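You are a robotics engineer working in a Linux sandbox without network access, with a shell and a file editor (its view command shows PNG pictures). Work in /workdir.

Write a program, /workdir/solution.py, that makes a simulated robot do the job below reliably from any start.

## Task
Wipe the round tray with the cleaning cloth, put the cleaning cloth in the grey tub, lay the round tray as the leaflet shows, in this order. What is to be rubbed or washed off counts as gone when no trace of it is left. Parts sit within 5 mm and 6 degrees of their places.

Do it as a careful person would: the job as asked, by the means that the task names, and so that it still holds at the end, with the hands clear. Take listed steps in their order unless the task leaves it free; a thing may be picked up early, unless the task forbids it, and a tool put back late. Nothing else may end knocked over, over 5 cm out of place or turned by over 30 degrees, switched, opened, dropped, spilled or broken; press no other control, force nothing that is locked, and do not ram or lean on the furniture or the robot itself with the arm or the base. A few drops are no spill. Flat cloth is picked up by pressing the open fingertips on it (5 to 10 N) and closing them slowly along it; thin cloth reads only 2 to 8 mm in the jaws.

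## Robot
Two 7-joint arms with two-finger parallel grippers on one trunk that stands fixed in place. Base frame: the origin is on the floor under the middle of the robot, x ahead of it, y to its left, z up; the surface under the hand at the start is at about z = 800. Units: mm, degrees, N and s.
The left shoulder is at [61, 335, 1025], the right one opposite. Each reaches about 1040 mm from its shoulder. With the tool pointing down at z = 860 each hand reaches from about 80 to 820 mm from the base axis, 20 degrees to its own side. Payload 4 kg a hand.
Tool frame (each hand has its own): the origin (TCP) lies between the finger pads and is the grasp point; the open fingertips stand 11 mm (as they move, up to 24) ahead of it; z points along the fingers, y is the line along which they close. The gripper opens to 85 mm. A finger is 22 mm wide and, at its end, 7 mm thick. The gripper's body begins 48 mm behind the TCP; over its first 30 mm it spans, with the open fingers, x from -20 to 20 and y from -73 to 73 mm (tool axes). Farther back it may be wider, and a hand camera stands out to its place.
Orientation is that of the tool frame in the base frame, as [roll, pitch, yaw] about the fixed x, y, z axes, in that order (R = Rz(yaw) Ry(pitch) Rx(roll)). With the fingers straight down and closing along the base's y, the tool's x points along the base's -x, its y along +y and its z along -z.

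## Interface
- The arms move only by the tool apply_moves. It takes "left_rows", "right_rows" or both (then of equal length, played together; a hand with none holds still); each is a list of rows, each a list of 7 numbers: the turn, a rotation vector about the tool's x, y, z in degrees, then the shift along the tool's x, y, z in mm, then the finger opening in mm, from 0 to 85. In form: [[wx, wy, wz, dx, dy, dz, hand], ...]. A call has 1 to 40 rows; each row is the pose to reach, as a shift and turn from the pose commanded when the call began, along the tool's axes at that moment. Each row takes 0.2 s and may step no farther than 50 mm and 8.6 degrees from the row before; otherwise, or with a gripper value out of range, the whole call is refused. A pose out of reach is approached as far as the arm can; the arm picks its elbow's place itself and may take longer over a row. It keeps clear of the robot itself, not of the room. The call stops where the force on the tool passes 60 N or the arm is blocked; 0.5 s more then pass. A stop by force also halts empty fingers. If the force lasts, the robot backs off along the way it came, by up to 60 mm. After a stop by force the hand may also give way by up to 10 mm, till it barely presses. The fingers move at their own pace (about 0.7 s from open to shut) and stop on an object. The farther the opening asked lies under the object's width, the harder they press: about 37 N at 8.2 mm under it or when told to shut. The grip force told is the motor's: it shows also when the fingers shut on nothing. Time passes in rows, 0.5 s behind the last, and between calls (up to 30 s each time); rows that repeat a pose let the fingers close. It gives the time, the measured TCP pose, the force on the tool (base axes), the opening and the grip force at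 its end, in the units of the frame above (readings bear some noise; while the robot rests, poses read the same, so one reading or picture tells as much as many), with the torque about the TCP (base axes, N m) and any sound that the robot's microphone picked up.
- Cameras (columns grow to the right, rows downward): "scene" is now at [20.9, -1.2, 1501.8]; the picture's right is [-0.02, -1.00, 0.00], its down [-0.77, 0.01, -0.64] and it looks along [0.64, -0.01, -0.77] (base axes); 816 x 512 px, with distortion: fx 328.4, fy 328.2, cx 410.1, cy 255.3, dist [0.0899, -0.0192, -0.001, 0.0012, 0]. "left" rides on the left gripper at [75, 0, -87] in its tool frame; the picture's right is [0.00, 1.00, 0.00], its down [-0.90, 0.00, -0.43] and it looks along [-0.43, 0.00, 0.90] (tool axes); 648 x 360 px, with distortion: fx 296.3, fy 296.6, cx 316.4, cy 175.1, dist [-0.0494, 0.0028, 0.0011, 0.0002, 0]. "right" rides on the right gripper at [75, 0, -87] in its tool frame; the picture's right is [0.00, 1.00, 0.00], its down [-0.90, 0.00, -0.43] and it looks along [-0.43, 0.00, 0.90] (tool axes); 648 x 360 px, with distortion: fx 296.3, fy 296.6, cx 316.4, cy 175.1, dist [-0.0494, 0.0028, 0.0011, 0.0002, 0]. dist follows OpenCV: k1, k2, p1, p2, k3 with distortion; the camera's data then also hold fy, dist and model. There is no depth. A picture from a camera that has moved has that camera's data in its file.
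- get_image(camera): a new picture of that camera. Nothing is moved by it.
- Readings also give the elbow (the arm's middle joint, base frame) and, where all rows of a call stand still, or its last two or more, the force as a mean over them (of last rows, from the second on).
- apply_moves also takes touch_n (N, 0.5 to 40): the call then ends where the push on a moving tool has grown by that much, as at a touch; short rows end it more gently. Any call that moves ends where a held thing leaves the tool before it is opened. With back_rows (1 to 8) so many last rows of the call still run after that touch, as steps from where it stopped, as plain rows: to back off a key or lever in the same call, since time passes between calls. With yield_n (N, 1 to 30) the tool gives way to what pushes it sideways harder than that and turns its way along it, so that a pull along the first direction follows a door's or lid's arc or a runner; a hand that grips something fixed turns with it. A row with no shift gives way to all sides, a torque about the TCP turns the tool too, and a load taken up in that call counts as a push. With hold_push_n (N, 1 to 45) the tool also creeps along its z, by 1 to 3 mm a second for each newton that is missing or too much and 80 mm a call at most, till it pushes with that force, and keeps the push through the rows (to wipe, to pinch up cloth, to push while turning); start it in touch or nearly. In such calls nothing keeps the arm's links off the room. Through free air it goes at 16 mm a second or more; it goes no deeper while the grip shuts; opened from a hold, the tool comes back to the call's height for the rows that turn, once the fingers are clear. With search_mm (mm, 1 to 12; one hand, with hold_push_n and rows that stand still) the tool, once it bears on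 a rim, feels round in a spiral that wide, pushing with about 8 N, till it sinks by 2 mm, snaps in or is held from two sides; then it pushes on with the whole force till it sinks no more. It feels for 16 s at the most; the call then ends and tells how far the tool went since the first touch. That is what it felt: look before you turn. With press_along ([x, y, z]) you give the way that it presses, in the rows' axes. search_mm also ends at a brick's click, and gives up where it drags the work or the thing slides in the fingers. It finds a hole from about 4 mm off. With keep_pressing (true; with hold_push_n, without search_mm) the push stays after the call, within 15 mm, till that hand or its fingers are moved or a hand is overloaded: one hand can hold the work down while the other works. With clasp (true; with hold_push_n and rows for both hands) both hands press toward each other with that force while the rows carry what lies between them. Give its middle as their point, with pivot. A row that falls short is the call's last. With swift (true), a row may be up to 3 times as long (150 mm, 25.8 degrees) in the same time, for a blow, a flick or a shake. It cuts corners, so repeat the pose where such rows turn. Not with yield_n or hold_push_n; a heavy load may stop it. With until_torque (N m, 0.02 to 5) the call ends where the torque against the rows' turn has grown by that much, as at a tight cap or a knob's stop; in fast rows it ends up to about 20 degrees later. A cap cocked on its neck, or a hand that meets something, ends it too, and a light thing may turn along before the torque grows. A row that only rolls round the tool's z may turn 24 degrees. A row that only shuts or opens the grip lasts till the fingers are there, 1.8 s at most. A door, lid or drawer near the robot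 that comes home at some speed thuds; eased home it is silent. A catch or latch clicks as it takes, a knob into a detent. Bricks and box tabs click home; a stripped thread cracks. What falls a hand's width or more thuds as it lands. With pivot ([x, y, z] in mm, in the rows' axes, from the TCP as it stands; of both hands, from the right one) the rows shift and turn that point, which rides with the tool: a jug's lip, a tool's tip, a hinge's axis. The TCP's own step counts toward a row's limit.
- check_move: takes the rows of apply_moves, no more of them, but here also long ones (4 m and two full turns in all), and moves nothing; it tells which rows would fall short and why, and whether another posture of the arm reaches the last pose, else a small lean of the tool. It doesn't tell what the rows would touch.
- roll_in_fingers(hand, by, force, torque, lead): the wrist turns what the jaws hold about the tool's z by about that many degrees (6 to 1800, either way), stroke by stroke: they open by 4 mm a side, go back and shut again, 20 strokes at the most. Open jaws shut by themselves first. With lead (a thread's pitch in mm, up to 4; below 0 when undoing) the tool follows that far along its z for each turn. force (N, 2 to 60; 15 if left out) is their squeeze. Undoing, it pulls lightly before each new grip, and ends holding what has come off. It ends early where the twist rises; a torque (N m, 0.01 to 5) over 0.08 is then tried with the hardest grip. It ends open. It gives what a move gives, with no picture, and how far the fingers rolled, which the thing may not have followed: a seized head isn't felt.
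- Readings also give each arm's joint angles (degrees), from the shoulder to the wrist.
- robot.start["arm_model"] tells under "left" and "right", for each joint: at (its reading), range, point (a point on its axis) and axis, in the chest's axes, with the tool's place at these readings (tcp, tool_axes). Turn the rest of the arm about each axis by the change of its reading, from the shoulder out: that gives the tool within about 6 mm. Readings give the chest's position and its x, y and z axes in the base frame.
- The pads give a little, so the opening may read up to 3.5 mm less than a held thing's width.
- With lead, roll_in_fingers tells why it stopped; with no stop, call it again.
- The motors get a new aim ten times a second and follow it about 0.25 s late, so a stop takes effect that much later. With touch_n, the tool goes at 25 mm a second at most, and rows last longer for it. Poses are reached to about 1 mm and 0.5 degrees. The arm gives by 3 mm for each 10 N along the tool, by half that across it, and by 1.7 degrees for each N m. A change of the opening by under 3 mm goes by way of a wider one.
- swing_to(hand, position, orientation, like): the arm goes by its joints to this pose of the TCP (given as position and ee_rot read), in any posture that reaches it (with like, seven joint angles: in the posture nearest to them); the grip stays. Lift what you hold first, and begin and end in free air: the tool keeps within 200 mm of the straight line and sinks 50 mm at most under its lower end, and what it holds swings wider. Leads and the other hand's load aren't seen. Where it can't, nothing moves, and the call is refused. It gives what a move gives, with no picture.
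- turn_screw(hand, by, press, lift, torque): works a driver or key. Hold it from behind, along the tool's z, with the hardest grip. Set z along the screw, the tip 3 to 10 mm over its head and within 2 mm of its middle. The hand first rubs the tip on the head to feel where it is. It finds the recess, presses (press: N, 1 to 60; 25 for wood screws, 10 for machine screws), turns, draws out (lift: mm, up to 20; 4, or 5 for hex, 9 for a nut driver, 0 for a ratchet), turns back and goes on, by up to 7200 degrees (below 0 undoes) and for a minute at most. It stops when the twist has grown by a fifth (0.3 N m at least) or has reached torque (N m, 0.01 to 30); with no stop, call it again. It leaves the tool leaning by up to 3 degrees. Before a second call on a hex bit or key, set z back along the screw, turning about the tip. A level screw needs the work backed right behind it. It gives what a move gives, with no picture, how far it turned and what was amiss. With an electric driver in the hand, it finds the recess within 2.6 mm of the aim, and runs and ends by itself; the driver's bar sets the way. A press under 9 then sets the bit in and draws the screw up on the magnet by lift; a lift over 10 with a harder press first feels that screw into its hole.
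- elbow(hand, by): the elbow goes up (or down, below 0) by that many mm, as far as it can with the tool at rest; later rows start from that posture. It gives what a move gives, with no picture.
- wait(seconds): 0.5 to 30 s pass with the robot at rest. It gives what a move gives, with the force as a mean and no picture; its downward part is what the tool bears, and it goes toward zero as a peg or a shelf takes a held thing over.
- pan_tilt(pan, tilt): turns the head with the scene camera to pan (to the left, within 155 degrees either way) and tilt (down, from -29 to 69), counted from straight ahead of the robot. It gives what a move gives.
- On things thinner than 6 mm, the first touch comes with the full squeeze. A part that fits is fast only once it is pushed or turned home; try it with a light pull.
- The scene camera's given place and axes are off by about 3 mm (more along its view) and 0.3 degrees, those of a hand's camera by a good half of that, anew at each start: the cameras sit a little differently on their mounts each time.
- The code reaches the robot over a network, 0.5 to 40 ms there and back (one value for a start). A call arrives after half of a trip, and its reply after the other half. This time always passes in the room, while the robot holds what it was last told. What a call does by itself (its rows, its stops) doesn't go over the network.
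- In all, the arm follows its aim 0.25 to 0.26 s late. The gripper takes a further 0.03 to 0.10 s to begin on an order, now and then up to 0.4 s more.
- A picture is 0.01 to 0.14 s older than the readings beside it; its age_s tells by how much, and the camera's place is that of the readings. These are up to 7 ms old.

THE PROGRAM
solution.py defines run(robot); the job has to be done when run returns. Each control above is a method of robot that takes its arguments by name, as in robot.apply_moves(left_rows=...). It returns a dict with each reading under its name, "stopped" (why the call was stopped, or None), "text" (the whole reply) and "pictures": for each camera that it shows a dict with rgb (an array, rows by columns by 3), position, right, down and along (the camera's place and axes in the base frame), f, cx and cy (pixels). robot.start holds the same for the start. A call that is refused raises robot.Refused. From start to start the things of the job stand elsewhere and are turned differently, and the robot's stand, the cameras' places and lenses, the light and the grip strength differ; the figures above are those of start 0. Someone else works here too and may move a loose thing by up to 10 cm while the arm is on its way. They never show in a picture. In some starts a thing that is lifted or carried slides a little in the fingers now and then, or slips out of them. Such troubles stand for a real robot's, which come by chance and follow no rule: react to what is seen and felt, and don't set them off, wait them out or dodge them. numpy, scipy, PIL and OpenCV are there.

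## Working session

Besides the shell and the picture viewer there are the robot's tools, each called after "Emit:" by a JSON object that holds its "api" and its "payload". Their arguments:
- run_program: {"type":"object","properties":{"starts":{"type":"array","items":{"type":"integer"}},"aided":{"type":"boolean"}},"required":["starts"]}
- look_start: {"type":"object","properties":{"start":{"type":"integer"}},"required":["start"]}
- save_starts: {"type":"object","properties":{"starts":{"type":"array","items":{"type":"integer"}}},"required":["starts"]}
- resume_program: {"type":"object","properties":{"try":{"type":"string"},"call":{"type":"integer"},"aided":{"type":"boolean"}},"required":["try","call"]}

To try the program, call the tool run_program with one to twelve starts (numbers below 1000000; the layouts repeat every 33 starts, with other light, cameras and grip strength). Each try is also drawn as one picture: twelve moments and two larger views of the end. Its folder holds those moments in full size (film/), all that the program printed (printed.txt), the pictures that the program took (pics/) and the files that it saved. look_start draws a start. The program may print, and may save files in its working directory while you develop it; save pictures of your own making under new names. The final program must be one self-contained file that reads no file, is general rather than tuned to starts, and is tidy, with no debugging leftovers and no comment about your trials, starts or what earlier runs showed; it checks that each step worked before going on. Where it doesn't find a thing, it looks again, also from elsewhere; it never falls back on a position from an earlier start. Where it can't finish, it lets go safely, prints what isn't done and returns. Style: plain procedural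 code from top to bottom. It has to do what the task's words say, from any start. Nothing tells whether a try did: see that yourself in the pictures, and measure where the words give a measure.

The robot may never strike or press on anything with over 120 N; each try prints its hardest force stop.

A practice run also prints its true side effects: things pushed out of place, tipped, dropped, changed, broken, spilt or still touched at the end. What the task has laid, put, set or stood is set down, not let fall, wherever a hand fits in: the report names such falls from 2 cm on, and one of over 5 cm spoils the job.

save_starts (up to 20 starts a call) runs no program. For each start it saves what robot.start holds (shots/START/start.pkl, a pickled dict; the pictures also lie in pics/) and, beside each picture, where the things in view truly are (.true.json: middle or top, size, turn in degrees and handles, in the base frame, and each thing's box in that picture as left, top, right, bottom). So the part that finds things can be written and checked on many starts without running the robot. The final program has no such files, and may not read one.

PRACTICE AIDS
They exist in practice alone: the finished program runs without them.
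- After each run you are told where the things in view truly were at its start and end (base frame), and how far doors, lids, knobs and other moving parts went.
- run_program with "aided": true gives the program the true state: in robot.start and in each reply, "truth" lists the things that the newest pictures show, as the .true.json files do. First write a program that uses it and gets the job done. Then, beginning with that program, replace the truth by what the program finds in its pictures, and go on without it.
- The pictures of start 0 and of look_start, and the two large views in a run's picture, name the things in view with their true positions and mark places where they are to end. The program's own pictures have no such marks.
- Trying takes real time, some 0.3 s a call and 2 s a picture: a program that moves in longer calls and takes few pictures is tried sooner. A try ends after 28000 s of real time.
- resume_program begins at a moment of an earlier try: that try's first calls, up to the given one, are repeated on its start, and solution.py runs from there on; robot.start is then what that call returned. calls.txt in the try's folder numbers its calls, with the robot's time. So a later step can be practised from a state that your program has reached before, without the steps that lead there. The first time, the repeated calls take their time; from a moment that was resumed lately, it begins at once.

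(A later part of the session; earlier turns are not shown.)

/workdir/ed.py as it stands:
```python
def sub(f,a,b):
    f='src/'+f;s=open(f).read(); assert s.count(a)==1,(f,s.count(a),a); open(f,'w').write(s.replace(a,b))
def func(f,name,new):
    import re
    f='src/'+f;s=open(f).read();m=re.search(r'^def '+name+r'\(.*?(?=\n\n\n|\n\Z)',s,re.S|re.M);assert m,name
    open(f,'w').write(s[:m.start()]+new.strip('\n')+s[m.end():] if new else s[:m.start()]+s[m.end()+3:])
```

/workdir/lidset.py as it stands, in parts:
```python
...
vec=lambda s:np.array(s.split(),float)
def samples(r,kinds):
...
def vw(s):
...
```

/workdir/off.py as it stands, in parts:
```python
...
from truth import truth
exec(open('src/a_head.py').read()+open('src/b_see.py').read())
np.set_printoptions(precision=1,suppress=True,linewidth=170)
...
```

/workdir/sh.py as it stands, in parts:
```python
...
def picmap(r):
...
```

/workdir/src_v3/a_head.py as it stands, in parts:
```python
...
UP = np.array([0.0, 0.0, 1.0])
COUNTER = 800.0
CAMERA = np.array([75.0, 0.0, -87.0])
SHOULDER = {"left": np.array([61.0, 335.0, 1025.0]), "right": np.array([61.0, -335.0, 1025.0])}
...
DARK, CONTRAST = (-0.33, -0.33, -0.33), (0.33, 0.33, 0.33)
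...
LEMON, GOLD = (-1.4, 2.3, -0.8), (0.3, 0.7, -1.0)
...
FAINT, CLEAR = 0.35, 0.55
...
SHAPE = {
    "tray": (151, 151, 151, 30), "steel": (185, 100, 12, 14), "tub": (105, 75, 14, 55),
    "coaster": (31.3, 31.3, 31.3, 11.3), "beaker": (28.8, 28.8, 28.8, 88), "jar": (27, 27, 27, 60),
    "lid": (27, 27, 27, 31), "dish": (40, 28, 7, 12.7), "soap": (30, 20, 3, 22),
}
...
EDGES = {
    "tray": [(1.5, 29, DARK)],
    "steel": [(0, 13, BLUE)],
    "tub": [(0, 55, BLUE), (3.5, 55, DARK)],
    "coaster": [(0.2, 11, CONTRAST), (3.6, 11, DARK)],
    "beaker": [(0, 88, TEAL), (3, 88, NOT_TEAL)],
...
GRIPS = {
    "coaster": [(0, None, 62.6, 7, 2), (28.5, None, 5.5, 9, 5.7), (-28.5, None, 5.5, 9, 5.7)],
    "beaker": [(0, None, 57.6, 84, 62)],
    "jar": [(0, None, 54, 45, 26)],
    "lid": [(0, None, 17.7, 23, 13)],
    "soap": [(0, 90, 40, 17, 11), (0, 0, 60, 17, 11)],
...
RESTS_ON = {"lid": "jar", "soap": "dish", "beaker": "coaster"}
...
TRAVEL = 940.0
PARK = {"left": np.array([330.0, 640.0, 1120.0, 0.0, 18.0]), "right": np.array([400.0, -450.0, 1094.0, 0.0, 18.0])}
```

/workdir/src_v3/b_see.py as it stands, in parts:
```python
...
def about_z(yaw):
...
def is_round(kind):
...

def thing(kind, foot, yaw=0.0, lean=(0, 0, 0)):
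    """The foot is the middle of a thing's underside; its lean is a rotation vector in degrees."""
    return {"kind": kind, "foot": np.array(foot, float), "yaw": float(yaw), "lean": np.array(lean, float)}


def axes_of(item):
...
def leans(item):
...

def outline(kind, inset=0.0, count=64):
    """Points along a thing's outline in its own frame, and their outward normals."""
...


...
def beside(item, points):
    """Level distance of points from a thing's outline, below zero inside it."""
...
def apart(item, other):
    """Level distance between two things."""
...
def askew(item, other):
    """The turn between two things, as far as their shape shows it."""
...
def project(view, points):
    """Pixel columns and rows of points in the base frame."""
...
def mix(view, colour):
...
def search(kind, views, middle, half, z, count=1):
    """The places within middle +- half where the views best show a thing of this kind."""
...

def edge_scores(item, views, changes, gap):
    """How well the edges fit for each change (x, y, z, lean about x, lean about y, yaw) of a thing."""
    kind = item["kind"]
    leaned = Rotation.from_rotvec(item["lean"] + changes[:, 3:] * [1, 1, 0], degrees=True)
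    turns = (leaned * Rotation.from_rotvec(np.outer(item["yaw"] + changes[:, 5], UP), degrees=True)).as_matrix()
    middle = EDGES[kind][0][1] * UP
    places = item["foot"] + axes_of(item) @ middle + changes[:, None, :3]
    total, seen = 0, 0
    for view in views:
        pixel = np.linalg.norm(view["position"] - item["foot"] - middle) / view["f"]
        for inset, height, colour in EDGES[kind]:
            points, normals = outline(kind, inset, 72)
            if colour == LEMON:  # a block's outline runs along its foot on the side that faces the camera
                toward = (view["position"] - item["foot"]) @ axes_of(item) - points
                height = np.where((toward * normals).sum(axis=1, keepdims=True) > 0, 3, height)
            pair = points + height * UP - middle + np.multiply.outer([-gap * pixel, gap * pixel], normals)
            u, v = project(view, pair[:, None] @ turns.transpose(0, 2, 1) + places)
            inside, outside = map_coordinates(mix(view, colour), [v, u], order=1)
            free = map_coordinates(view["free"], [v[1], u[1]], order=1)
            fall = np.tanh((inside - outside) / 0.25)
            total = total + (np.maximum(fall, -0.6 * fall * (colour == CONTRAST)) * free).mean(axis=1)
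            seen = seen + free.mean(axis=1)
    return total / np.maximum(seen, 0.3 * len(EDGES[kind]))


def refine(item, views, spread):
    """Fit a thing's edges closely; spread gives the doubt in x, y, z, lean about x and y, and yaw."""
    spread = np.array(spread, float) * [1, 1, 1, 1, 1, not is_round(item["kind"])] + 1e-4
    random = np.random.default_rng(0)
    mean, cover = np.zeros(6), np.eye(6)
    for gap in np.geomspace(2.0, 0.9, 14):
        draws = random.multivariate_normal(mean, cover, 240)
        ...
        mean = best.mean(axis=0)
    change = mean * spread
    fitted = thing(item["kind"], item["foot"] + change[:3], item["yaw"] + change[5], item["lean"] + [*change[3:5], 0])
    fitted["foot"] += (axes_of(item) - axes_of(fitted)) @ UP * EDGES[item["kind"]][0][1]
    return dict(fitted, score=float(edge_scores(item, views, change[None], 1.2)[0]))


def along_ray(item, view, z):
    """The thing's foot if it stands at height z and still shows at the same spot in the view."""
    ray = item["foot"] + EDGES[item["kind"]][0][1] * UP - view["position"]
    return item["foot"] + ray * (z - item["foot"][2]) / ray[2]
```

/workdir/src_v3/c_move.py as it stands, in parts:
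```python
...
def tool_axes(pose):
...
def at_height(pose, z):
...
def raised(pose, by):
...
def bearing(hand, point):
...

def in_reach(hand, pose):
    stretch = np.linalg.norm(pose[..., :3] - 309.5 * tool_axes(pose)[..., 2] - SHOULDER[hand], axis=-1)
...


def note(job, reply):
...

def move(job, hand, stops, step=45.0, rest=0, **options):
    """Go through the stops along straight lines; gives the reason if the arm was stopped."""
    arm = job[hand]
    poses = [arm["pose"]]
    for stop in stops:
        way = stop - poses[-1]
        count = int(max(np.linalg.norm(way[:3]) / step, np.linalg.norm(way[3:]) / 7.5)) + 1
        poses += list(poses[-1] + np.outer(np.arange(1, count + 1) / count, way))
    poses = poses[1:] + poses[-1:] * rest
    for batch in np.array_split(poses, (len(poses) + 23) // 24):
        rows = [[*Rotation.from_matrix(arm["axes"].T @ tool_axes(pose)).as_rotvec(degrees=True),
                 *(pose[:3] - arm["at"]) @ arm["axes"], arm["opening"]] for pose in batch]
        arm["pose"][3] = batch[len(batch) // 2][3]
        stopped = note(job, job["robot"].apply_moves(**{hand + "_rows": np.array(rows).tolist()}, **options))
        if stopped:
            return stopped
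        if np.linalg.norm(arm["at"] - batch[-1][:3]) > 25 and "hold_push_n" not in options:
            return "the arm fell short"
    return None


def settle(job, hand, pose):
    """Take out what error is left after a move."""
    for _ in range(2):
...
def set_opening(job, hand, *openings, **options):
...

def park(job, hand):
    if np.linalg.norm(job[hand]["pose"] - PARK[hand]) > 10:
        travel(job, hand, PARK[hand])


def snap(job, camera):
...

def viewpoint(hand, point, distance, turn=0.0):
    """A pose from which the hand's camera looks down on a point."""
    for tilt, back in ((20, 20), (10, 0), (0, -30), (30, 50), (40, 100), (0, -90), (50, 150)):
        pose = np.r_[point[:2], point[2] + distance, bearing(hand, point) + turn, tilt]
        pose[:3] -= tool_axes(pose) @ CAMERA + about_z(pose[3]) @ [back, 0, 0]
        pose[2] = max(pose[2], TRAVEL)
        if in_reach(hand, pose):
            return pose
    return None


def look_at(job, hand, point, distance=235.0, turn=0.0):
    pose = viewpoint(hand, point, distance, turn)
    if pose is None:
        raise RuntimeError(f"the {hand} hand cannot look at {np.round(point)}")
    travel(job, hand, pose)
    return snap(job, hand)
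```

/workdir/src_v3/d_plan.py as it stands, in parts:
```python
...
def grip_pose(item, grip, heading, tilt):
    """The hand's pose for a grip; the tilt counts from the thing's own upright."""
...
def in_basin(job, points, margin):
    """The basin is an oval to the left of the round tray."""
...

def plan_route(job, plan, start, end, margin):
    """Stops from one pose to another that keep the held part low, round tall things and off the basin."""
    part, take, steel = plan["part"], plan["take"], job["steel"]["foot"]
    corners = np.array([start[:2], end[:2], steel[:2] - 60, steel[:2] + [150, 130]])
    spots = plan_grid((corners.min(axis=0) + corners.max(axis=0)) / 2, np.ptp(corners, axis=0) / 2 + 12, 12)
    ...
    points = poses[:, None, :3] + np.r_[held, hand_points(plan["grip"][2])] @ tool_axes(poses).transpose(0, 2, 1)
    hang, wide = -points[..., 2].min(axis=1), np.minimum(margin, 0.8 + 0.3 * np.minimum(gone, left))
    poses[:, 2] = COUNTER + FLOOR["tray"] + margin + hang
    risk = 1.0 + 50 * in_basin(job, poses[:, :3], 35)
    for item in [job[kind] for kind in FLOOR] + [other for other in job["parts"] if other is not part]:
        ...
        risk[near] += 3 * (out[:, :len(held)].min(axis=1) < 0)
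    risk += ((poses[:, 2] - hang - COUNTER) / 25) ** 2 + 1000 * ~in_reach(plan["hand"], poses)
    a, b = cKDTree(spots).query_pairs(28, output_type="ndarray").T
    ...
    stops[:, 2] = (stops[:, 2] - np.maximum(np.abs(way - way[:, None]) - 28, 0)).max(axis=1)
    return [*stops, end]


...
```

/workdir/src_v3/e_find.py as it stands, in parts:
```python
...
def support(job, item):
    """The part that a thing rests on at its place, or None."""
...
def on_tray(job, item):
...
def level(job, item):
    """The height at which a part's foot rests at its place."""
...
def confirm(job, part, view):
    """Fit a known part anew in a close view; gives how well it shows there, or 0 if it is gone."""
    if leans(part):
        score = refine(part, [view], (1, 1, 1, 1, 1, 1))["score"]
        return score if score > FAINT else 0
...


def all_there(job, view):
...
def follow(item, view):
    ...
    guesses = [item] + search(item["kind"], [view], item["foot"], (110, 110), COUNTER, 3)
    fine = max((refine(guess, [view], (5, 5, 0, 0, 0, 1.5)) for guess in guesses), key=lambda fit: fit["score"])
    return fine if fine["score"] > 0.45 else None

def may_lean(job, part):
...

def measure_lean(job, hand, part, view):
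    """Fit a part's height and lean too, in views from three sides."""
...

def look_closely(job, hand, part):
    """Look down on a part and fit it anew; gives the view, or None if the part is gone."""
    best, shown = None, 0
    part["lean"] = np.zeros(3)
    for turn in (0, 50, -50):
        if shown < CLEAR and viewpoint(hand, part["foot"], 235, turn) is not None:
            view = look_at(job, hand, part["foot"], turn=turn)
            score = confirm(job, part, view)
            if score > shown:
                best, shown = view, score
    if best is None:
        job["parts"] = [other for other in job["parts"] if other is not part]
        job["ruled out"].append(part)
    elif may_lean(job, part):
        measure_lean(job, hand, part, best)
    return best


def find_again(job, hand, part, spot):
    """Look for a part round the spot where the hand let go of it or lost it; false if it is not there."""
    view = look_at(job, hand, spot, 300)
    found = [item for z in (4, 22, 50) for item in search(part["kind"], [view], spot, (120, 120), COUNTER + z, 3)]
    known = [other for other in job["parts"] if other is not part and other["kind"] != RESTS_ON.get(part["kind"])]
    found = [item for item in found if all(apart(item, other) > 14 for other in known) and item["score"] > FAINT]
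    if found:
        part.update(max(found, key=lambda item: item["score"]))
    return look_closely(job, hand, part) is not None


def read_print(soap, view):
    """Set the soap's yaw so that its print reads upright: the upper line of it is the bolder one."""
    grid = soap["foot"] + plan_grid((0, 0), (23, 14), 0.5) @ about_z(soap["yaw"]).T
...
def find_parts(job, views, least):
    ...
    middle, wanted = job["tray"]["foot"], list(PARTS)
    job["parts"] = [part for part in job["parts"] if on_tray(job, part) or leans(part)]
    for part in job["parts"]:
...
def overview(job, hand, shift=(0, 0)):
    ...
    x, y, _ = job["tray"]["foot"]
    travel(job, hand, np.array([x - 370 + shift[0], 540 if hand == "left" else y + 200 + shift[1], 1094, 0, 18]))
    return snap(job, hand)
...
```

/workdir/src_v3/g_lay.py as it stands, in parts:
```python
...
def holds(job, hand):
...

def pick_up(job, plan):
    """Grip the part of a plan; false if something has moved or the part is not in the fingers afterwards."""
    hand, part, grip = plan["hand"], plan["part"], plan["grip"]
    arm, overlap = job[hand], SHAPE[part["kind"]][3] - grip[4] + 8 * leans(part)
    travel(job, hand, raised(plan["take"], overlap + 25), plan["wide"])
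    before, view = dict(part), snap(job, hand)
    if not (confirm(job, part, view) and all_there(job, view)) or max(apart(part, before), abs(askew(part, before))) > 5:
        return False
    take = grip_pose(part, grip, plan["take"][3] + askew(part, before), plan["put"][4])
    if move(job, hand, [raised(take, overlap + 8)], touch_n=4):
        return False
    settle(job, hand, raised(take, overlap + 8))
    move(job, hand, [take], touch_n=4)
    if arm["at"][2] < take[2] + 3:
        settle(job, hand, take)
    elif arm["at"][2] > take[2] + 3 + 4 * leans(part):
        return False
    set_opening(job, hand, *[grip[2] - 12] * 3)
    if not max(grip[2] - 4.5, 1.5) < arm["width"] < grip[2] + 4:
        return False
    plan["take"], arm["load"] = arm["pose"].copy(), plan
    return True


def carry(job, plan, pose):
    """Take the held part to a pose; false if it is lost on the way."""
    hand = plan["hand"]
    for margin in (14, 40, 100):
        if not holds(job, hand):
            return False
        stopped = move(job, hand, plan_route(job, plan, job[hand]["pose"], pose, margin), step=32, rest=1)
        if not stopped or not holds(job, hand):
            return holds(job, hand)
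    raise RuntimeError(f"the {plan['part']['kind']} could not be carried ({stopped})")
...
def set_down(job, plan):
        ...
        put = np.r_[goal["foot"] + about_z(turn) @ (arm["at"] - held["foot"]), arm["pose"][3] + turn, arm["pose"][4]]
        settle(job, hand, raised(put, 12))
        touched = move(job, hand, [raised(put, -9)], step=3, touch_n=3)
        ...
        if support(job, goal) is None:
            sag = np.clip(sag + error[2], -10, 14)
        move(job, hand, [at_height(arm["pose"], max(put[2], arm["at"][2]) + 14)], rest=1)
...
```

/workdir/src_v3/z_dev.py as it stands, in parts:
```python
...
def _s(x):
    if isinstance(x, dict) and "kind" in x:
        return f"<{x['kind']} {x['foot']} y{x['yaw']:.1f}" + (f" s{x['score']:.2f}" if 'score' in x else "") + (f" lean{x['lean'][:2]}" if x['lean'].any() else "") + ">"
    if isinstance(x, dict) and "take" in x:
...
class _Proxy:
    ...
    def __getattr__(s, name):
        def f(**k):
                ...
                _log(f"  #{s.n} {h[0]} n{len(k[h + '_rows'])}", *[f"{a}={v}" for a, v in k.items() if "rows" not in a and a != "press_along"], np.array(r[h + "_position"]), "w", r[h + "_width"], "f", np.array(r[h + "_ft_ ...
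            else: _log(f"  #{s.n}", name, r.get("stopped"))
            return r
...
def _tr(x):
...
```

View /workdir/v/m.png

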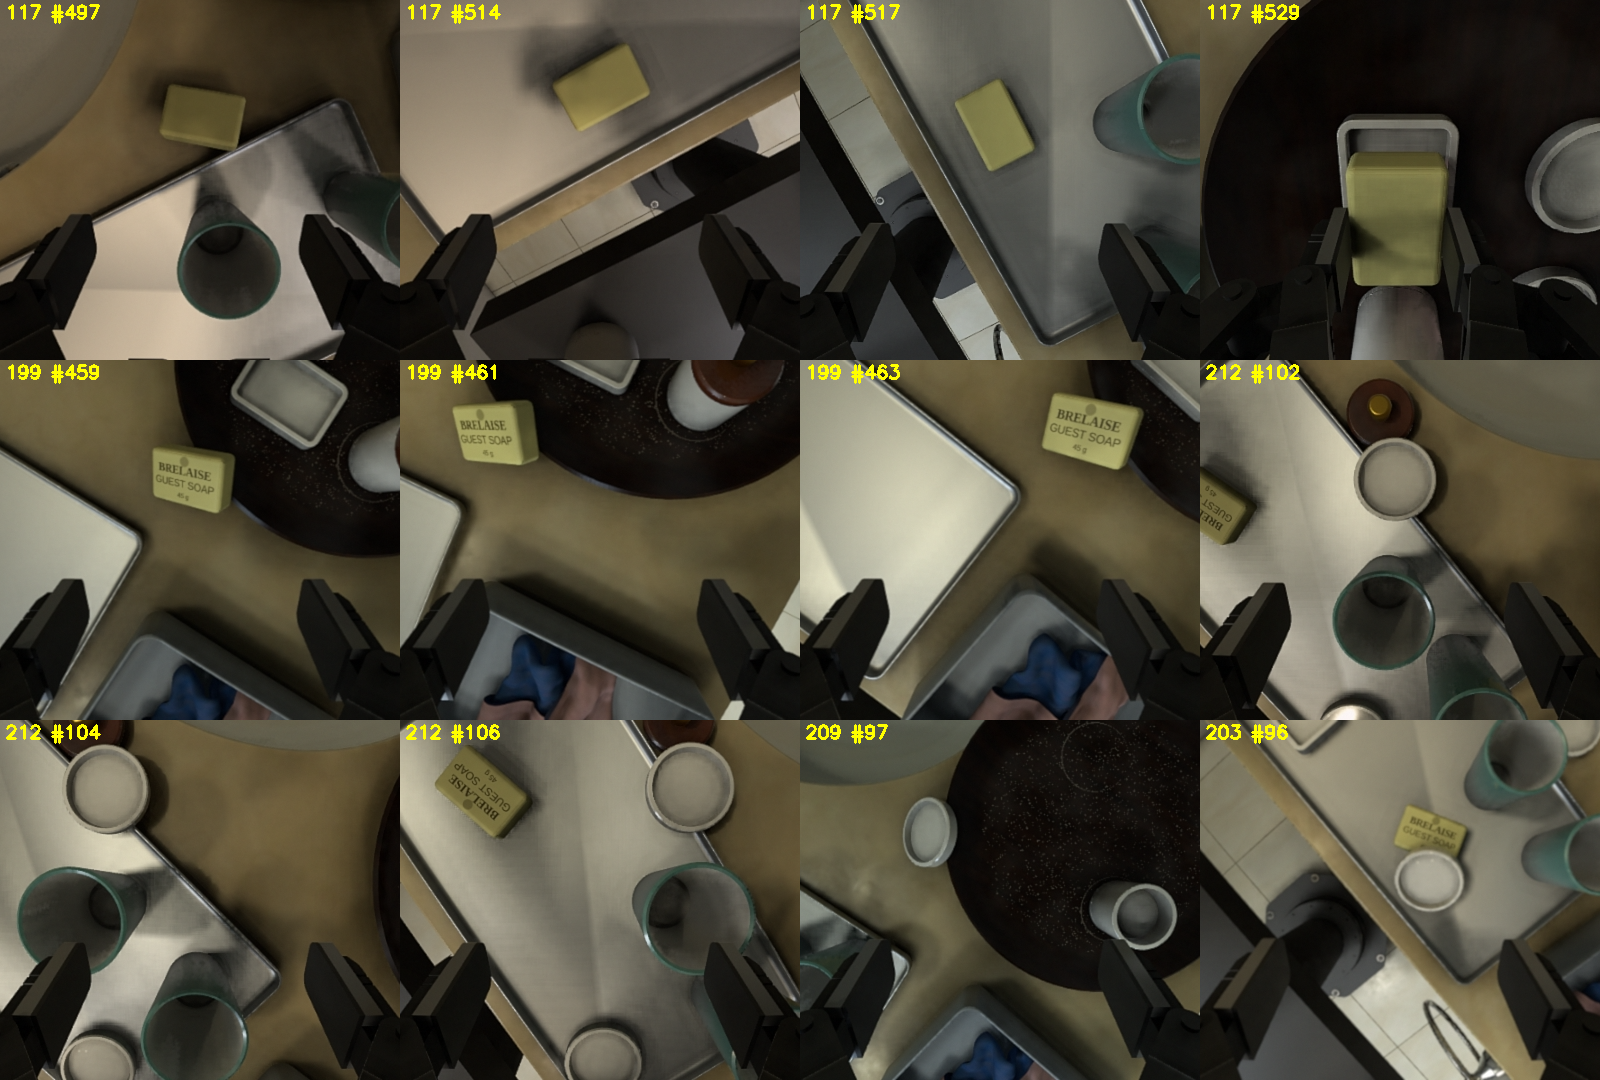

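```bash
cd /workdir && cat > t6.py <<'E'
from lidset import *
from multiprocessing import Pool
S=[s for r in sorted(os.listdir('runs')) if r[:3] in('015','016') for s in samples(r,list(GRIPS)) if s['held'] and s['tilt']<6]
def one(s):
    v=vw(s);k=s['kind'];o=[]
    for sag in (0,12):
        foot=s['T']+[0,0,sag]
        rough=max((search(k,[v],foot,(18,18),foot[2]-d)[0] for d in (0,7,14,21)),key=lambda r:r['score'])
        f=refine(rough,[v],(1.5,1.5,4,0,0,2))
        o+=[*(f['foot']-s['T']),rough['score'],f['score']]
    return k,o,s['r'],s['n']
with Pool(4) as P:R=P.map(one,S)
np.set_printoptions(precision=2,suppress=True,linewidth=200)
for k in GRIPS:
    A=np.array([r[1] for r in R if r[0]==k]);print(k,len(A),'mean',A.mean(0),'\n   sd',A.std(0),'\n   min',A.min(0),'\n   max',A.max(0))
E
nproc; time python t6.py
```

```text
2
coaster 54 mean [ 0.23 -0.04  0.68  0.84  0.78  0.22 -0.04  0.67  0.84  0.78] 
   sd [0.8  0.81 1.68 0.05 0.06 0.8  0.8  1.69 0.05 0.06] 
   min [-3.46 -2.18 -8.11  0.66  0.6  -3.45 -2.18 -8.17  0.65  0.6 ] 
   max [1.86 1.39 2.33 0.93 0.86 1.85 1.4  2.3  0.91 0.86]
beaker 33 mean [ 0.26 -0.08  1.01  0.85  0.71  0.64  0.09  1.39  0.78  0.71] 
   sd [0.81 0.76 0.8  0.07 0.06 1.59 0.94 1.58 0.08 0.08] 
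   min [-1.12 -1.5  -0.23  0.68  0.57 -1.34 -1.5  -1.04  0.65  0.51] 
   max [2.69 1.68 2.77 0.92 0.82 5.51 2.36 5.65 0.92 0.82]
jar 25 mean [-1.07  0.24 -2.98  0.79  0.73 -0.26 -0.47 -0.27  0.78  0.77] 
   sd [2.46 2.14 6.63 0.07 0.18 1.32 1.05 1.53 0.09 0.11] 
   min [ -9.3   -1.83 -21.75   0.64   0.22  -2.06  -3.7   -1.95   0.59   0.56] 
   max [1.65 7.23 1.45 0.89 0.97 5.45 1.04 6.08 0.9  0.98]
lid 48 mean [-0.15 -0.46 -4.24  0.83  0.65 -0.05 -0.47 -4.19  0.84  0.66] 
   sd [1.25 0.54 4.03 0.03 0.05 0.8  0.54 4.01 0.03 0.05] 
   min [ -6.87  -1.56 -10.55   0.74   0.55  -1.82  -1.54 -10.55   0.73   0.55] 
   max [2.38 1.06 3.4  0.88 0.74 2.37 1.05 3.38 0.91 0.74]
soap 18 mean [-1.11 -0.05 -0.47  0.94  0.54  0.85  0.12  3.02  0.97  0.53] 
   sd [3.37 4.87 6.26 0.21 0.18 4.38 4.13 5.12 0.18 0.18] 
   min [-13.97  -9.6  -24.26   0.48   0.12  -6.64 -10.94  -8.79   0.52   0.13] 
   max [ 1.43 15.47  3.42  1.18  0.7  14.47  9.88 16.45  1.15  0.7 ]
dish 31 mean [ 0.01 -1.36 -0.68  1.02  0.78  0.01 -0.07  0.44  1.01  0.83] 
   sd [0.72 2.51 2.23 0.13 0.12 1.62 0.68 0.8  0.12 0.09] 
   min [-1.48 -6.77 -5.56  0.64  0.56 -1.51 -1.61 -1.21  0.64  0.46] 
   max [1.27 1.28 2.31 1.16 0.92 8.13 1.37 2.37 1.14 0.92]
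real	0m57.302s
user	1m43.184s
sys	0m1.522s
```

```bash
cd /workdir && python - <<'E'
from ed import *
func('b_see.py','thing','''
def thing(kind, foot, yaw=0.0, lean=(0, 0, 0)):
    """The foot is the middle of a thing's underside, its lean a rotation vector; an upset thing leans or is perched."""
    return {"kind": kind, "foot": np.array(foot, float), "yaw": float(yaw), "lean": np.array(lean, float), "upset": False}
''')
func('b_see.py','leans','')
func('b_see.py','edge_scores','''
def edge_scores(item, views, changes, gap):
    """How well the edges fit for each change (x, y, z, lean about x, lean about y, yaw) of a thing."""
    kind = item["kind"]
    leaned = Rotation.from_rotvec(item["lean"] + changes[:, 3:] * [1, 1, 0], degrees=True)
    turns = (leaned * Rotation.from_rotvec(np.outer(item["yaw"] + changes[:, 5], UP), degrees=True)).as_matrix()
    places = top_of(item) + changes[:, None, :3]
    total, seen = 0, 0
    for view in views:
        pixel = np.linalg.norm(view["position"] - top_of(item)) / view["f"]
        for inset, height, colour in EDGES[kind]:
            points, normals = outline(kind, inset, 72)
            if colour == LEMON:  # a block's outline runs along its foot on the sides that face the camera
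                toward = (view["position"] - places) @ turns - points
                height = np.where((toward * normals).sum(axis=2, keepdims=True) > 0, 3, height)
            across = np.multiply.outer([[-gap * pixel], [gap * pixel]], normals)
            u, v = project(view, (points + (height - EDGES[kind][0][1]) * UP + across) @ turns.transpose(0, 2, 1) + places)
            inside, outside = map_coordinates(mix(view, colour), [v, u], order=1)
            free = map_coordinates(view["free"], [v[1], u[1]], order=1)
            fall = np.tanh((inside - outside) / 0.25)
            total = total + (np.maximum(fall, -0.6 * fall * (colour == CONTRAST)) * free).mean(axis=1)
            seen = seen + free.mean(axis=1)
    return total / np.maximum(seen, 0.3 * len(EDGES[kind]))


def changed(item, change):
    """A thing after such a change, which turns it about the middle of its top."""
    result = thing(item["kind"], item["foot"], item["yaw"] + change[5], item["lean"] + [*change[3:5], 0])
    result["foot"] += top_of(item) + change[:3] - top_of(result)
    return result
''')
sub('b_see.py','''    change = mean * spread
    fitted = thing(item["kind"], item["foot"] + change[:3], item["yaw"] + change[5], item["lean"] + [*change[3:5], 0])
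    fitted["foot"] += (axes_of(item) - axes_of(fitted)) @ UP * EDGES[item["kind"]][0][1]
    return dict(fitted, score=float(edge_scores(item, views, change[None], 1.2)[0]))
''','''    return dict(changed(item, mean * spread), score=float(edge_scores(item, views, mean[None] * spread, 1.2)[0]))


def fit_freely(guesses, views):
    """The best fit near any of the guesses, with height and lean left free."""
    random, starts = np.random.default_rng(0), []
    for guess in guesses:
        changes = random.normal(size=(3000, 6)) * [3.5, 3.5, 5, 22, 22, 10 * (not is_round(guess["kind"]))]
        scores = edge_scores(guess, views, changes, 2.2)
        starts += [(scores[index], changed(guess, changes[index])) for index in np.argsort(-scores)[:2]]
    fits = [refine(start, views, (2, 2, 3.5, 7, 7, 4)) for _, start in sorted(starts, key=lambda pair: -pair[0])[:4]]
    return refine(best_of(fits), views, (1, 1, 1.5, 4, 4, 2))


def best_of(fits):
    return max(fits, key=lambda fit: fit["score"])
''')
sub('b_see.py','''def outline(''','''def top_of(item):
    """The middle of the edge by which a thing is mainly seen."""
    return item["foot"] + axes_of(item) @ UP * EDGES[item["kind"]][0][1]


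def outline(''')
sub('b_see.py','''    ray = item["foot"] + EDGES[item["kind"]][0][1] * UP - view["position"]''','''    ray = top_of(item) - view["position"]''')
E
cat > t7.py <<'E'
from lidset import *
from multiprocessing import Pool
def cases():
  for r in sorted(os.listdir('runs')):
    if r[:3] not in sys.argv[1:]:continue
    M=picmap(r);sh={'right':np.zeros(3),'left':np.zeros(3)};P=[];seen=set()
    for l in open(f'runs/{r}/log.txt'):
        m=re.search(r'calibrate (\w+)',l)
        if m:ch=m[1]
        m=re.search(r'shift \[([^\]]*)\]',l)
        if m:sh[ch]=vec(m[1])
        m=re.search(r'#(\d+) pic (\w+)',l)
        if m and m[2]!='scene':P.append(dict(f=M[int(m[1])],w=85,sh=sh[m[2]].copy(),n=int(m[1])))
        m=re.search(r'LEAN <(\w+) \[([^\]]*)\] y([-\d.]+) s[\d.]+(?: lean\[([^\]]*)\])?> \w+ err \[([^\]]*)\] tilt (\d+)',l)
        if m:
            it=thing(m[1],vec(m[2]),float(m[3]),[*vec(m[4] or '0 0'),0]);c=it['foot']+axes_of(it)@UP*SHAPE[m[1]][3]/2-vec(m[5])
            key=(m[1],*np.round(it['foot'][:2]/20))
            if key not in seen:seen.add(key);yield r,P[-3:],it,c,int(m[6])
def one(a):
    r,P,it,c,tilt=a;V=[vw(p) for p in P];k=it['kind'];t0=time.time()
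    z0=857.7 if k=='lid' and it['foot'][2]>850 else 802
    G=sorted((search(k,V,it['foot'],(15,15),z0+d)[0] for d in range(0,60,8)),key=lambda g:-g['score'])[:3]
    f=fit_freely(G,V);p=refine(search(k,V,it['foot'],(15,15),z0)[0],V,(2,2,2,0,0,2))
    return f"{r[9:]} #{P[0]['n']} {k} true tilt {tilt} z{c[2]-SHAPE[k][3]/2:.0f} | free s{f['score']:.2f} lean {np.linalg.norm(f['lean']):.0f} err {f['foot']+axes_of(f)@UP*SHAPE[k][3]/2-c} | plain {p['score']:.2f} search {G[0]['score']:.2f} {time.time()-t0:.1f}s"
with Pool(2) as P:print('\n'.join(P.map(one,list(cases()))))
E
python t7.py 016
```

```text
199 #55 jar true tilt 0 z804 | free s0.79 lean 1 err [ 0.7 -0.4  0. ] | plain 0.79 search 0.84 5.4s
199 #204 dish true tilt 0 z800 | free s0.91 lean 0 err [-0.   0.5  0.9] | plain 0.91 search 0.96 7.9s
199 #242 lid true tilt 14 z809 | free s0.79 lean 12 err [-0.5  0.8  2. ] | plain 0.56 search 0.81 5.5s
199 #290 lid true tilt 0 z858 | free s0.80 lean 1 err [-0.6 -0.2  1.2] | plain 0.79 search 0.94 4.3s
199 #335 beaker true tilt 16 z814 | free s0.68 lean 15 err [1.8 0.5 1.2] | plain 0.49 search 0.55 5.3s
199 #343 coaster true tilt 0 z805 | free s0.36 lean 6 err [ 7.5 -5.7 67.2] | plain 0.36 search 0.47 4.1s
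199 #459 soap true tilt 36 z819 | free s0.54 lean 35 err [ 0.4 -0.2  2.4] | plain 0.37 search 0.77 3.7s
204 #155 dish true tilt 7 z810 | free s0.70 lean 8 err [-1.   0.8  0.1] | plain 0.61 search 0.81 6.1s
204 #317 lid true tilt 0 z858 | free s0.77 lean 2 err [-2.1  0.5  1.8] | plain 0.76 search 0.95 3.4s
204 #418 soap true tilt 18 z809 | free s0.46 lean 19 err [-1.1  0.4  1.5] | plain 0.43 search 0.88 3.6s
204 #449 soap true tilt 12 z814 | free s0.62 lean 14 err [-1.8  0.2  4.7] | plain 0.60 search 0.92 3.5s
208 #242 lid true tilt 0 z858 | free s0.80 lean 2 err [-0.4 -0.5  0.6] | plain 0.79 search 0.95 4.3s
208 #352 soap true tilt 0 z804 | free s0.51 lean 3 err [-0.6  0.2  0.9] | plain 0.51 search 0.90 3.6s
209 #202 dish true tilt 0 z804 | free s0.77 lean 2 err [-0.3 -0.2 -0.8] | plain 0.77 search 0.90 5.6s
212 #102 coaster true tilt 0 z814 | free s0.79 lean 1 err [0.  0.5 0.1] | plain 0.79 search 0.82 3.6s
215 #254 dish true tilt 18 z813 | free s0.33 lean 21 err [125.1 -88.6 -21.6] | plain 0.28 search 0.42 5.1s
215 #297 dish true tilt 18 z813 | free s0.75 lean 17 err [-0.2 -0.2 -2. ] | plain 0.58 search 0.71 6.8s
215 #406 lid true tilt 0 z858 | free s0.83 lean 3 err [ 0.3 -0.9 -0.7] | plain 0.79 search 0.93 4.9s
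215 #494 soap true tilt 169 z677 | free s0.41 lean 1 err [ -27.6 -241.4  148.3] | plain 0.25 search 0.64 3.7s
215 #1040 soap true tilt 169 z677 | free s0.41 lean 8 err [ -44.1 -247.8  148. ] | plain 0.30 search 0.63 3.4s
215 #1063 dish true tilt 0 z805 | free s0.93 lean 1 err [ 0.8 -0.5  0.4] | plain 0.93 search 0.97 6.8s
218 #98 coaster true tilt 0 z804 | free s0.36 lean 16 err [  8.8 -85.3  72.2] | plain 0.22 search 0.54 5.3s
218 #154 coaster true tilt 0 z804 | free s0.36 lean 6 err [  9.9 -84.   72.8] | plain 0.25 search 0.57 6.7s
226 #222 dish true tilt 25 z819 | free s0.84 lean 26 err [ 0.3  0.2 -0.9] | plain 0.63 search 0.69 5.7s
226 #330 lid true tilt 35 z813 | free s0.69 lean 28 err [-0.8  1.1  0.5] | plain 0.46 search 0.63 5.4s
226 #382 lid true tilt 0 z858 | free s0.82 lean 1 err [-0.1  1.1 -0.3] | plain 0.81 search 0.96 5.7s
226 #499 lid true tilt 0 z858 | free s0.84 lean 2 err [ 0.1  0.8 -1.8] | plain 0.82 search 0.96 3.9s
230 #309 lid true tilt 0 z858 | free s0.84 lean 1 err [-1.5 -0.1 -0.6] | plain 0.83 search 0.94 4.0s
230 #648 coaster true tilt 0 z805 | free s0.86 lean 1 err [-0.2  0.2 -1.2] | plain 0.86 search 0.88 4.4s
230 #708 dish true tilt 0 z805 | free s0.88 lean 1 err [-1.   0.1  0.6] | plain 0.88 search 0.90 5.2s
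230 #730 lid true tilt 0 z858 | free s0.86 lean 2 err [-1.1 -0.1 -0.9] | plain 0.84 search 0.95 4.0s
231 #105 coaster true tilt 27 z819 | free s0.75 lean 26 err [-0.  -0.9  1.2] | plain 0.55 search 0.62 3.7s
```

```bash
cd /workdir && python - <<'E'
from ed import *
import re
# ---- finding
sub('e_find.py','''    if leans(part):
        score = refine''','''    if part["upset"]:
        score = refine''')
func('e_find.py','measure_lean','''
def measure_freely(job, hand, part, view):
    """Fit a part's height and lean too, in views from three sides; false if it does not show."""
    spots = [part["foot"] + about_z(bearing(hand, part["foot"])) @ [-45, side, 0] for side in (-65, 65)]
    views = [view] + [look_at(job, hand, spot) for spot in spots if viewpoint(hand, spot, 235) is not None]
    heights = level(job, part) + np.arange(0, 20 if support(job, part) else 60, 8)
    guesses = [search(part["kind"], views, along_ray(part, view, z), (15, 15), z)[0] for z in heights]
    best = fit_freely(sorted(guesses, key=lambda guess: -guess["score"])[:3], views)
    if best["score"] < 0.44 or best["foot"][2] < COUNTER - 6:
        return False
    if np.linalg.norm(best["lean"]) > 6 or abs(best["foot"][2] - level(job, best)) > 6:
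        best["upset"] = True
    else:
        best = thing(best["kind"], np.r_[best["foot"][:2], level(job, best)], best["yaw"])
    part.update(best, yaw=part["yaw"] + askew(best, part))
    return True
''')
func('e_find.py','look_closely','''
def look_closely(job, hand, part):
    """Look down on a part and fit it anew; gives the view, or None if the part is gone."""
    view = look_at(job, hand, part["foot"])
    shown = not part["upset"] and confirm(job, part, view) >= CLEAR
    if shown and not may_lean(job, part) or measure_freely(job, hand, part, view) or shown:
        return view
    job["parts"] = [other for other in job["parts"] if other is not part]
    job["ruled out"].append(part)
    return None


def in_line(view, item, other):
    """Whether a view shows a thing's top just where it shows the top or the foot of another."""
    ray = top_of(item) - view["position"]
    misses = np.cross(ray / np.linalg.norm(ray), np.array([top_of(other), other["foot"]]) - view["position"])
    return np.linalg.norm(misses, axis=1).min() < 14
''')
func('e_find.py','find_again','''
def find_again(job, hand, part, spot):
    """Look for a part round the spot where the hand let go of it or lost it; false if it is not there."""
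    view = look_at(job, hand, spot, 290)
    known = [other for other in job["parts"] if other is not part and other["kind"] != RESTS_ON.get(part["kind"])]
    heights = COUNTER + np.array([4, 22, 57 if part["kind"] == "lid" else 38])
    found = [item for z in heights for item in search(part["kind"], [view], spot, (100, 100), z, 4)]
    found = [item for item in found if not any(in_line(view, item, other) for other in known)]
    fits = [fit_freely([item], [view]) for item in sorted(found, key=lambda item: -item["score"])[:4]]
    if fits:
        part.update(best_of(fits), upset=True)
    return look_closely(job, hand, part) is not None
''')
sub('e_find.py','on_tray(job, part) or leans(part)]','on_tray(job, part) or part["upset"]]')
sub('e_find.py','''    travel(job, hand, np.array([x - 370''','''    swing(job, hand, np.array([x - 370''')
sub('e_find.py','''    fine = max((refine(guess, [view], (5, 5, 0, 0, 0, 1.5)) for guess in guesses), key=lambda fit: fit["score"])''','''    fine = best_of(refine(guess, [view], (5, 5, 0, 0, 0, 1.5)) for guess in guesses)''')
# ---- moving
sub('a_head.py','"right": np.array([400.0, -450.0, 1094.0, 0.0, 18.0])','"right": np.array([470.0, -470.0, 1080.0, -15.0, 0.0])')
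func('c_move.py','in_reach','''
def in_reach(hand, pose, nearest=280):
    stretch = np.linalg.norm(pose[..., :3] - 309.5 * tool_axes(pose)[..., 2] - SHOULDER[hand], axis=-1)
    return (nearest < stretch) & (stretch < 712) & (np.abs(pose[..., 3] - bearing(hand, pose)) < 120)
''')
func('c_move.py','move','''
def move(job, hand, stops, step=45.0, rest=0, **options):
    """Go through the stops along straight lines; gives the reason if the arm was stopped."""
    arm = job[hand]
    poses = [arm["pose"]]
    for stop in stops:
        way = stop - poses[-1]
        count = int(max(np.linalg.norm(way[:3]) / step, np.linalg.norm(way[3:]) / 7.5)) + 1
        poses += list(poses[-1] + np.outer(np.arange(1, count + 1) / count, way))
    poses = poses[1:] + poses[-1:] * rest
    for batch in np.array_split(poses, (len(poses) + 23) // 24):
        rows = np.c_[Rotation.from_matrix(arm["axes"].T @ tool_axes(batch)).as_rotvec(degrees=True),
                     (batch[:, :3] - arm["at"]) @ arm["axes"]]
        lead = int(max(np.linalg.norm(rows[0, :3]) / 8.5, np.linalg.norm(rows[0, 3:]) / 49)) + 1
        rows = [[*row, arm["opening"]] for row in np.r_[np.outer(np.arange(1, lead) / lead, rows[0]), rows].tolist()]
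        arm["pose"][3] = batch[len(batch) // 2][3]
        stopped = note(job, job["robot"].apply_moves(**{hand + "_rows": rows}, **options))
        if stopped:
            return stopped
        if np.linalg.norm(arm["pose"] - batch[-1]) > 20 and "hold_push_n" not in options:
            return "the arm fell short"
    return None
''')
func('c_move.py','travel','''
def set_out(job, hand, opening):
    """Lift an empty hand over the top of everything on the counter, and park the other one if it is in the way."""
    arm, other = job[hand], "left" if hand == "right" else "right"
    if np.linalg.norm(job[other]["at"] - PARK[other][:3]) > 150:
        park(job, other)
    if arm["at"][2] < TRAVEL - 15:
        move(job, hand, [at_height(arm["pose"], TRAVEL)])
    arm["opening"] = float(opening)


def swing(job, hand, pose):
    """Take an empty hand to a high pose by the joints, which also brings the arm into its plain posture."""
    arm, side, ahead = job[hand], 1 if hand == "right" else -1, float(bearing(hand, pose))
    set_out(job, hand, 85)
    move(job, hand, [np.r_[0.7 * arm["at"][:2] + 0.3 * pose[:2], max(arm["at"][2], 1040), arm["pose"][3:]]])
    try:
        reply = job["robot"].swing_to(
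            hand=hand, position=pose[:3].tolist(), like=[side * ahead, 25, 0, 80, 0, 70, side * (float(pose[3]) - ahead)],
            orientation=Rotation.from_matrix(tool_axes(pose)).as_euler("xyz", degrees=True).tolist())
        arm["pose"][3] = pose[3]
        note(job, reply)
    except job["robot"].Refused:
        move(job, hand, [pose])


def travel(job, hand, pose, opening=85.0):
    """Take an empty hand to a pose from above; false if it does not get there."""
    above = at_height(pose, max(pose[2], TRAVEL))
    for _ in range(2):
        set_out(job, hand, opening)
        if not move(job, hand, [above], rest=1) and np.linalg.norm(job[hand]["pose"] - above) < 8:
            return pose[2] >= TRAVEL or not move(job, hand, [pose], touch_n=4)
        swing(job, hand, PARK[hand])
    return False
''')
func('c_move.py','park','''
def park(job, hand):
    if np.linalg.norm(job[hand]["pose"] - PARK[hand]) > 10:
        swing(job, hand, PARK[hand])
''')
func('c_move.py','viewpoint','''
def viewpoint(hand, point, distance, turn=0.0):
    """A pose from which the hand's camera looks down on a point, with the wrist well off the shoulder if it can be."""
    stances = (20, 20), (10, 0), (0, -30), (30, 50), (40, 100), (0, -90), (50, 150)
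    for nearest, (tilt, back) in product((370, 280), stances):
        pose = np.r_[point[:2], point[2] + distance, bearing(hand, point) + turn, tilt]
        pose[:3] -= tool_axes(pose) @ CAMERA + about_z(pose[3]) @ [back, 0, 0]
        pose[2] = max(pose[2], TRAVEL)
        if in_reach(hand, pose, nearest):
            return pose
    return None
''')
func('c_move.py','look_at','''
def look_at(job, hand, point, distance=235.0, turn=0.0):
    for other_way in (0, 45, -45):
        pose = viewpoint(hand, point, distance, turn + other_way)
        if pose is not None and travel(job, hand, pose):
            return snap(job, hand)
    raise RuntimeError(f"the {hand} hand cannot look at {np.round(point)}")
''')
E
grep -n "leans\|travel(\|measure_lean" src/*.py
```

```text
src/b_see.py:18:    """The foot is the middle of a thing's underside, its lean a rotation vector; an upset thing leans or is perched."""
src/c_move.py:106:def travel(job, hand, pose, opening=85.0):
src/c_move.py:145:        if pose is not None and travel(job, hand, pose):
src/d_plan.py:178:    for part in [part for part in spare if leans(part)] + [on_top(job, part) for part, _ in pairs]:
src/f_wipe.py:60:        travel(job, "right", raised(pose, 50), opening)
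src/g_lay.py:16:    if part["kind"] == "soap" and not leans(part):
src/g_lay.py:28:    arm, overlap = job[hand], SHAPE[part["kind"]][3] - grip[4] + 8 * leans(part)
src/g_lay.py:29:    travel(job, hand, raised(plan["take"], overlap + 25), plan["wide"])
src/g_lay.py:40:    elif arm["at"][2] > take[2] + 3 + 4 * leans(part):
src/g_lay.py:114:    if plan is None or leans(part) and on_tray(job, plan["goal"]):
src/g_lay.py:141:            rest = [part for part in spare if part["kind"] != kind or leans(part)
src/z_dev.py:50:        if name == "measure_lean": _log("  LEAN", _s(a[2]), _tr(a[2]))
```

```bash
cd /workdir && python - <<'E'
from ed import *
func('c_move.py','set_out','''
def set_out(job, hand, pose, opening):
    """Lift an empty hand over the top of everything on the counter, with the other one out of its way."""
    arm, other = job[hand], "left" if hand == "right" else "right"
    if pose is not PARK[hand] and np.linalg.norm(job[other]["at"] - PARK[other][:3]) > 150:
        park(job, other)
    if arm["at"][2] < TRAVEL - 15:
        move(job, hand, [at_height(arm["pose"], TRAVEL)])
    arm["opening"] = float(opening)
''')
sub('c_move.py','set_out(job, hand, 85)','set_out(job, hand, pose, 85)')
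sub('c_move.py','set_out(job, hand, opening)\n        if','set_out(job, hand, pose, opening)\n        if')
sub('d_plan.py','if leans(part)]','if part["upset"]]')
# routes
sub('d_plan.py','''def plan_route(job, plan, start, end, margin):
    """Stops from one pose to another that keep the held part low, round tall things and off the basin."""
    part, take, steel = plan["part"], plan["take"], job["steel"]["foot"]
''','''def overlap(plan):
    """How far the fingers reach down over the part, and so how far it can slide without leaving them."""
    return SHAPE[plan["part"]["kind"]][3] - plan["grip"][4]


def plan_route(job, plan, start, end, extra):
    """Stops from one pose to over another that keep the held part low, round tall things and off the basin."""
    part, take, steel = plan["part"], plan["take"], job["steel"]["foot"]
    margin = max(14, overlap(plan) + 4) + extra
''')
sub('d_plan.py','np.minimum(margin, 0.8 + 0.3','np.minimum(14 + extra, 0.8 + 0.3')
sub('d_plan.py','risk = 1.0 + 50 * in_basin(job, poses[:, :3], 35)','risk = 1.0 + 50 * in_basin(job, poses[:, :3], 35) + 20 * (beside(job["tub"], poses[:, :3]) < 10)')
sub('d_plan.py','risk += ((poses[:, 2] - hang - COUNTER) / 25) ** 2','risk += ((poses[:, 2] - hang - COUNTER - margin + 14) / 25) ** 2')
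sub('d_plan.py','    return [*stops, end]','    return [*stops, at_height(end, max(end[2], stops[-1, 2]))]')
sub('f_wipe.py','''        travel(job, "right", raised(pose, 50), opening)
        move(job, "right", [raised(pose, -8)], touch_n=4)
''','''        if not travel(job, "right", raised(pose, 50), opening):
            continue
        move(job, "right", [raised(pose, -8)], touch_n=4)
''')
sub('g_lay.py','and not leans(part):','and not part["upset"]:')
func('g_lay.py','pick_up','''
def pick_up(job, plan):
    """Grip the part of a plan; false if something has moved or the part is not in the fingers afterwards."""
    hand, part, grip = plan["hand"], plan["part"], plan["grip"]
    arm, free = job[hand], overlap(plan) + 8 + 8 * part["upset"]
    if not travel(job, hand, raised(plan["take"], free + 17), plan["wide"]):
        return False
    before, view = dict(part), snap(job, hand)
    if not (confirm(job, part, view) and all_there(job, view)) or max(apart(part, before), abs(askew(part, before))) > 5:
        return False
    take = grip_pose(part, grip, plan["take"][3] + askew(part, before), plan["put"][4])
    if move(job, hand, [raised(take, free)], touch_n=4):
        return False
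    settle(job, hand, raised(take, free))
    move(job, hand, [take], touch_n=4)
    if arm["at"][2] < take[2] + 3:
        settle(job, hand, take)
    elif arm["at"][2] > take[2] + 3 + 4 * part["upset"]:
        return False
    set_opening(job, hand, *[grip[2] - 12] * 3)
    if not max(grip[2] - 4.5, 1.5) < arm["width"] < grip[2] + 4:
        return False
    plan["take"], arm["load"] = arm["pose"].copy(), plan
    return True
''')
func('g_lay.py','carry','''
def carry(job, plan, pose):
    """Take the held part to a pose or over it; false if it is lost or stopped on the way."""
    hand = plan["hand"]
    for extra in (0, 25, 80):
        if holds(job, hand) and not move(job, hand, plan_route(job, plan, job[hand]["pose"], pose, extra), step=32, rest=1):
            return holds(job, hand)
    return False
''')
sub('g_lay.py','settle(job, hand, raised(put, 12))','settle(job, hand, at_height(put, max(put[2] + 12, arm["at"][2])))')
sub('g_lay.py','np.clip(sag + error[2], -10, 14)','np.clip(sag + error[2], -10, overlap(plan) + 6)')
sub('g_lay.py','if plan is None or leans(part) and','if plan is None or part["upset"] and')
sub('g_lay.py','part["kind"] != kind or leans(part)','part["kind"] != kind or part["upset"]')
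sub('z_dev.py','name == "measure_lean": _log("  LEAN", _s(a[2]), _tr(a[2]))','name == "measure_freely": _log("  LEAN", _s(a[2]), _tr(a[2]), r)')
sub('z_dev.py',''' if x['lean'].any() else "") + ">"''',''' if x['lean'].any() else "") + " UPSET" * x["upset"] + ">"''')
sub('z_dev.py','''else: _log(f"  #{s.n}", name, r.get("stopped"))''','''else: _log(f"  #{s.n}", name, k.get("hand"), r.get(k.get("hand", "") + "_position"), r.get(k.get("hand", "") + "_joint angles"), r.get("stopped"))''')
E
sed -i 's/measure_lean/measure_freely/' build.sh; sed -n '/^def put_back/,/^def what_is_left/p' src/g_lay.py
```

```text
def put_back(job, hand):
    """Set a part that is still in the fingers down where it was taken."""
    plan = job[hand]["load"]
    if holds(job, hand) and carry(job, plan, raised(plan["take"], 25)):
        move(job, hand, [raised(plan["take"], -9)], step=3, touch_n=3)


def transfer(job, plan):
    """Carry out one plan; false if things have to be looked for again."""
    hand, part = plan["hand"], plan["part"]
    if not job[hand]["camera shift"].any():
        calibrate(job, hand)
    if not check_around(job, hand, part):
        return False
    plan = plan_transfer(job, hand, part, plan["goal"])
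    if plan is None or part["upset"] and on_tray(job, plan["goal"]):
        return True
    gripped = pick_up(job, plan)
    laid = gripped and set_down(job, plan)
    if not laid:
        job["failed grips"].append(plan["take"])
        put_back(job, hand)
    spot = np.r_[job[hand]["at"][:2], COUNTER]
    let_go(job, hand, plan["loose" if laid else "wide"])
    job["just surveyed"] = False
    if not laid:
        found = find_again(job, hand, part, spot)
        return inspect_tray(job, look_at_tray(job)) and found and gripped
    view = look_closely(job, hand, part)
    return view is not None and (not on_tray(job, part) or inspect_tray(job, view))


def what_is_left(job):
```

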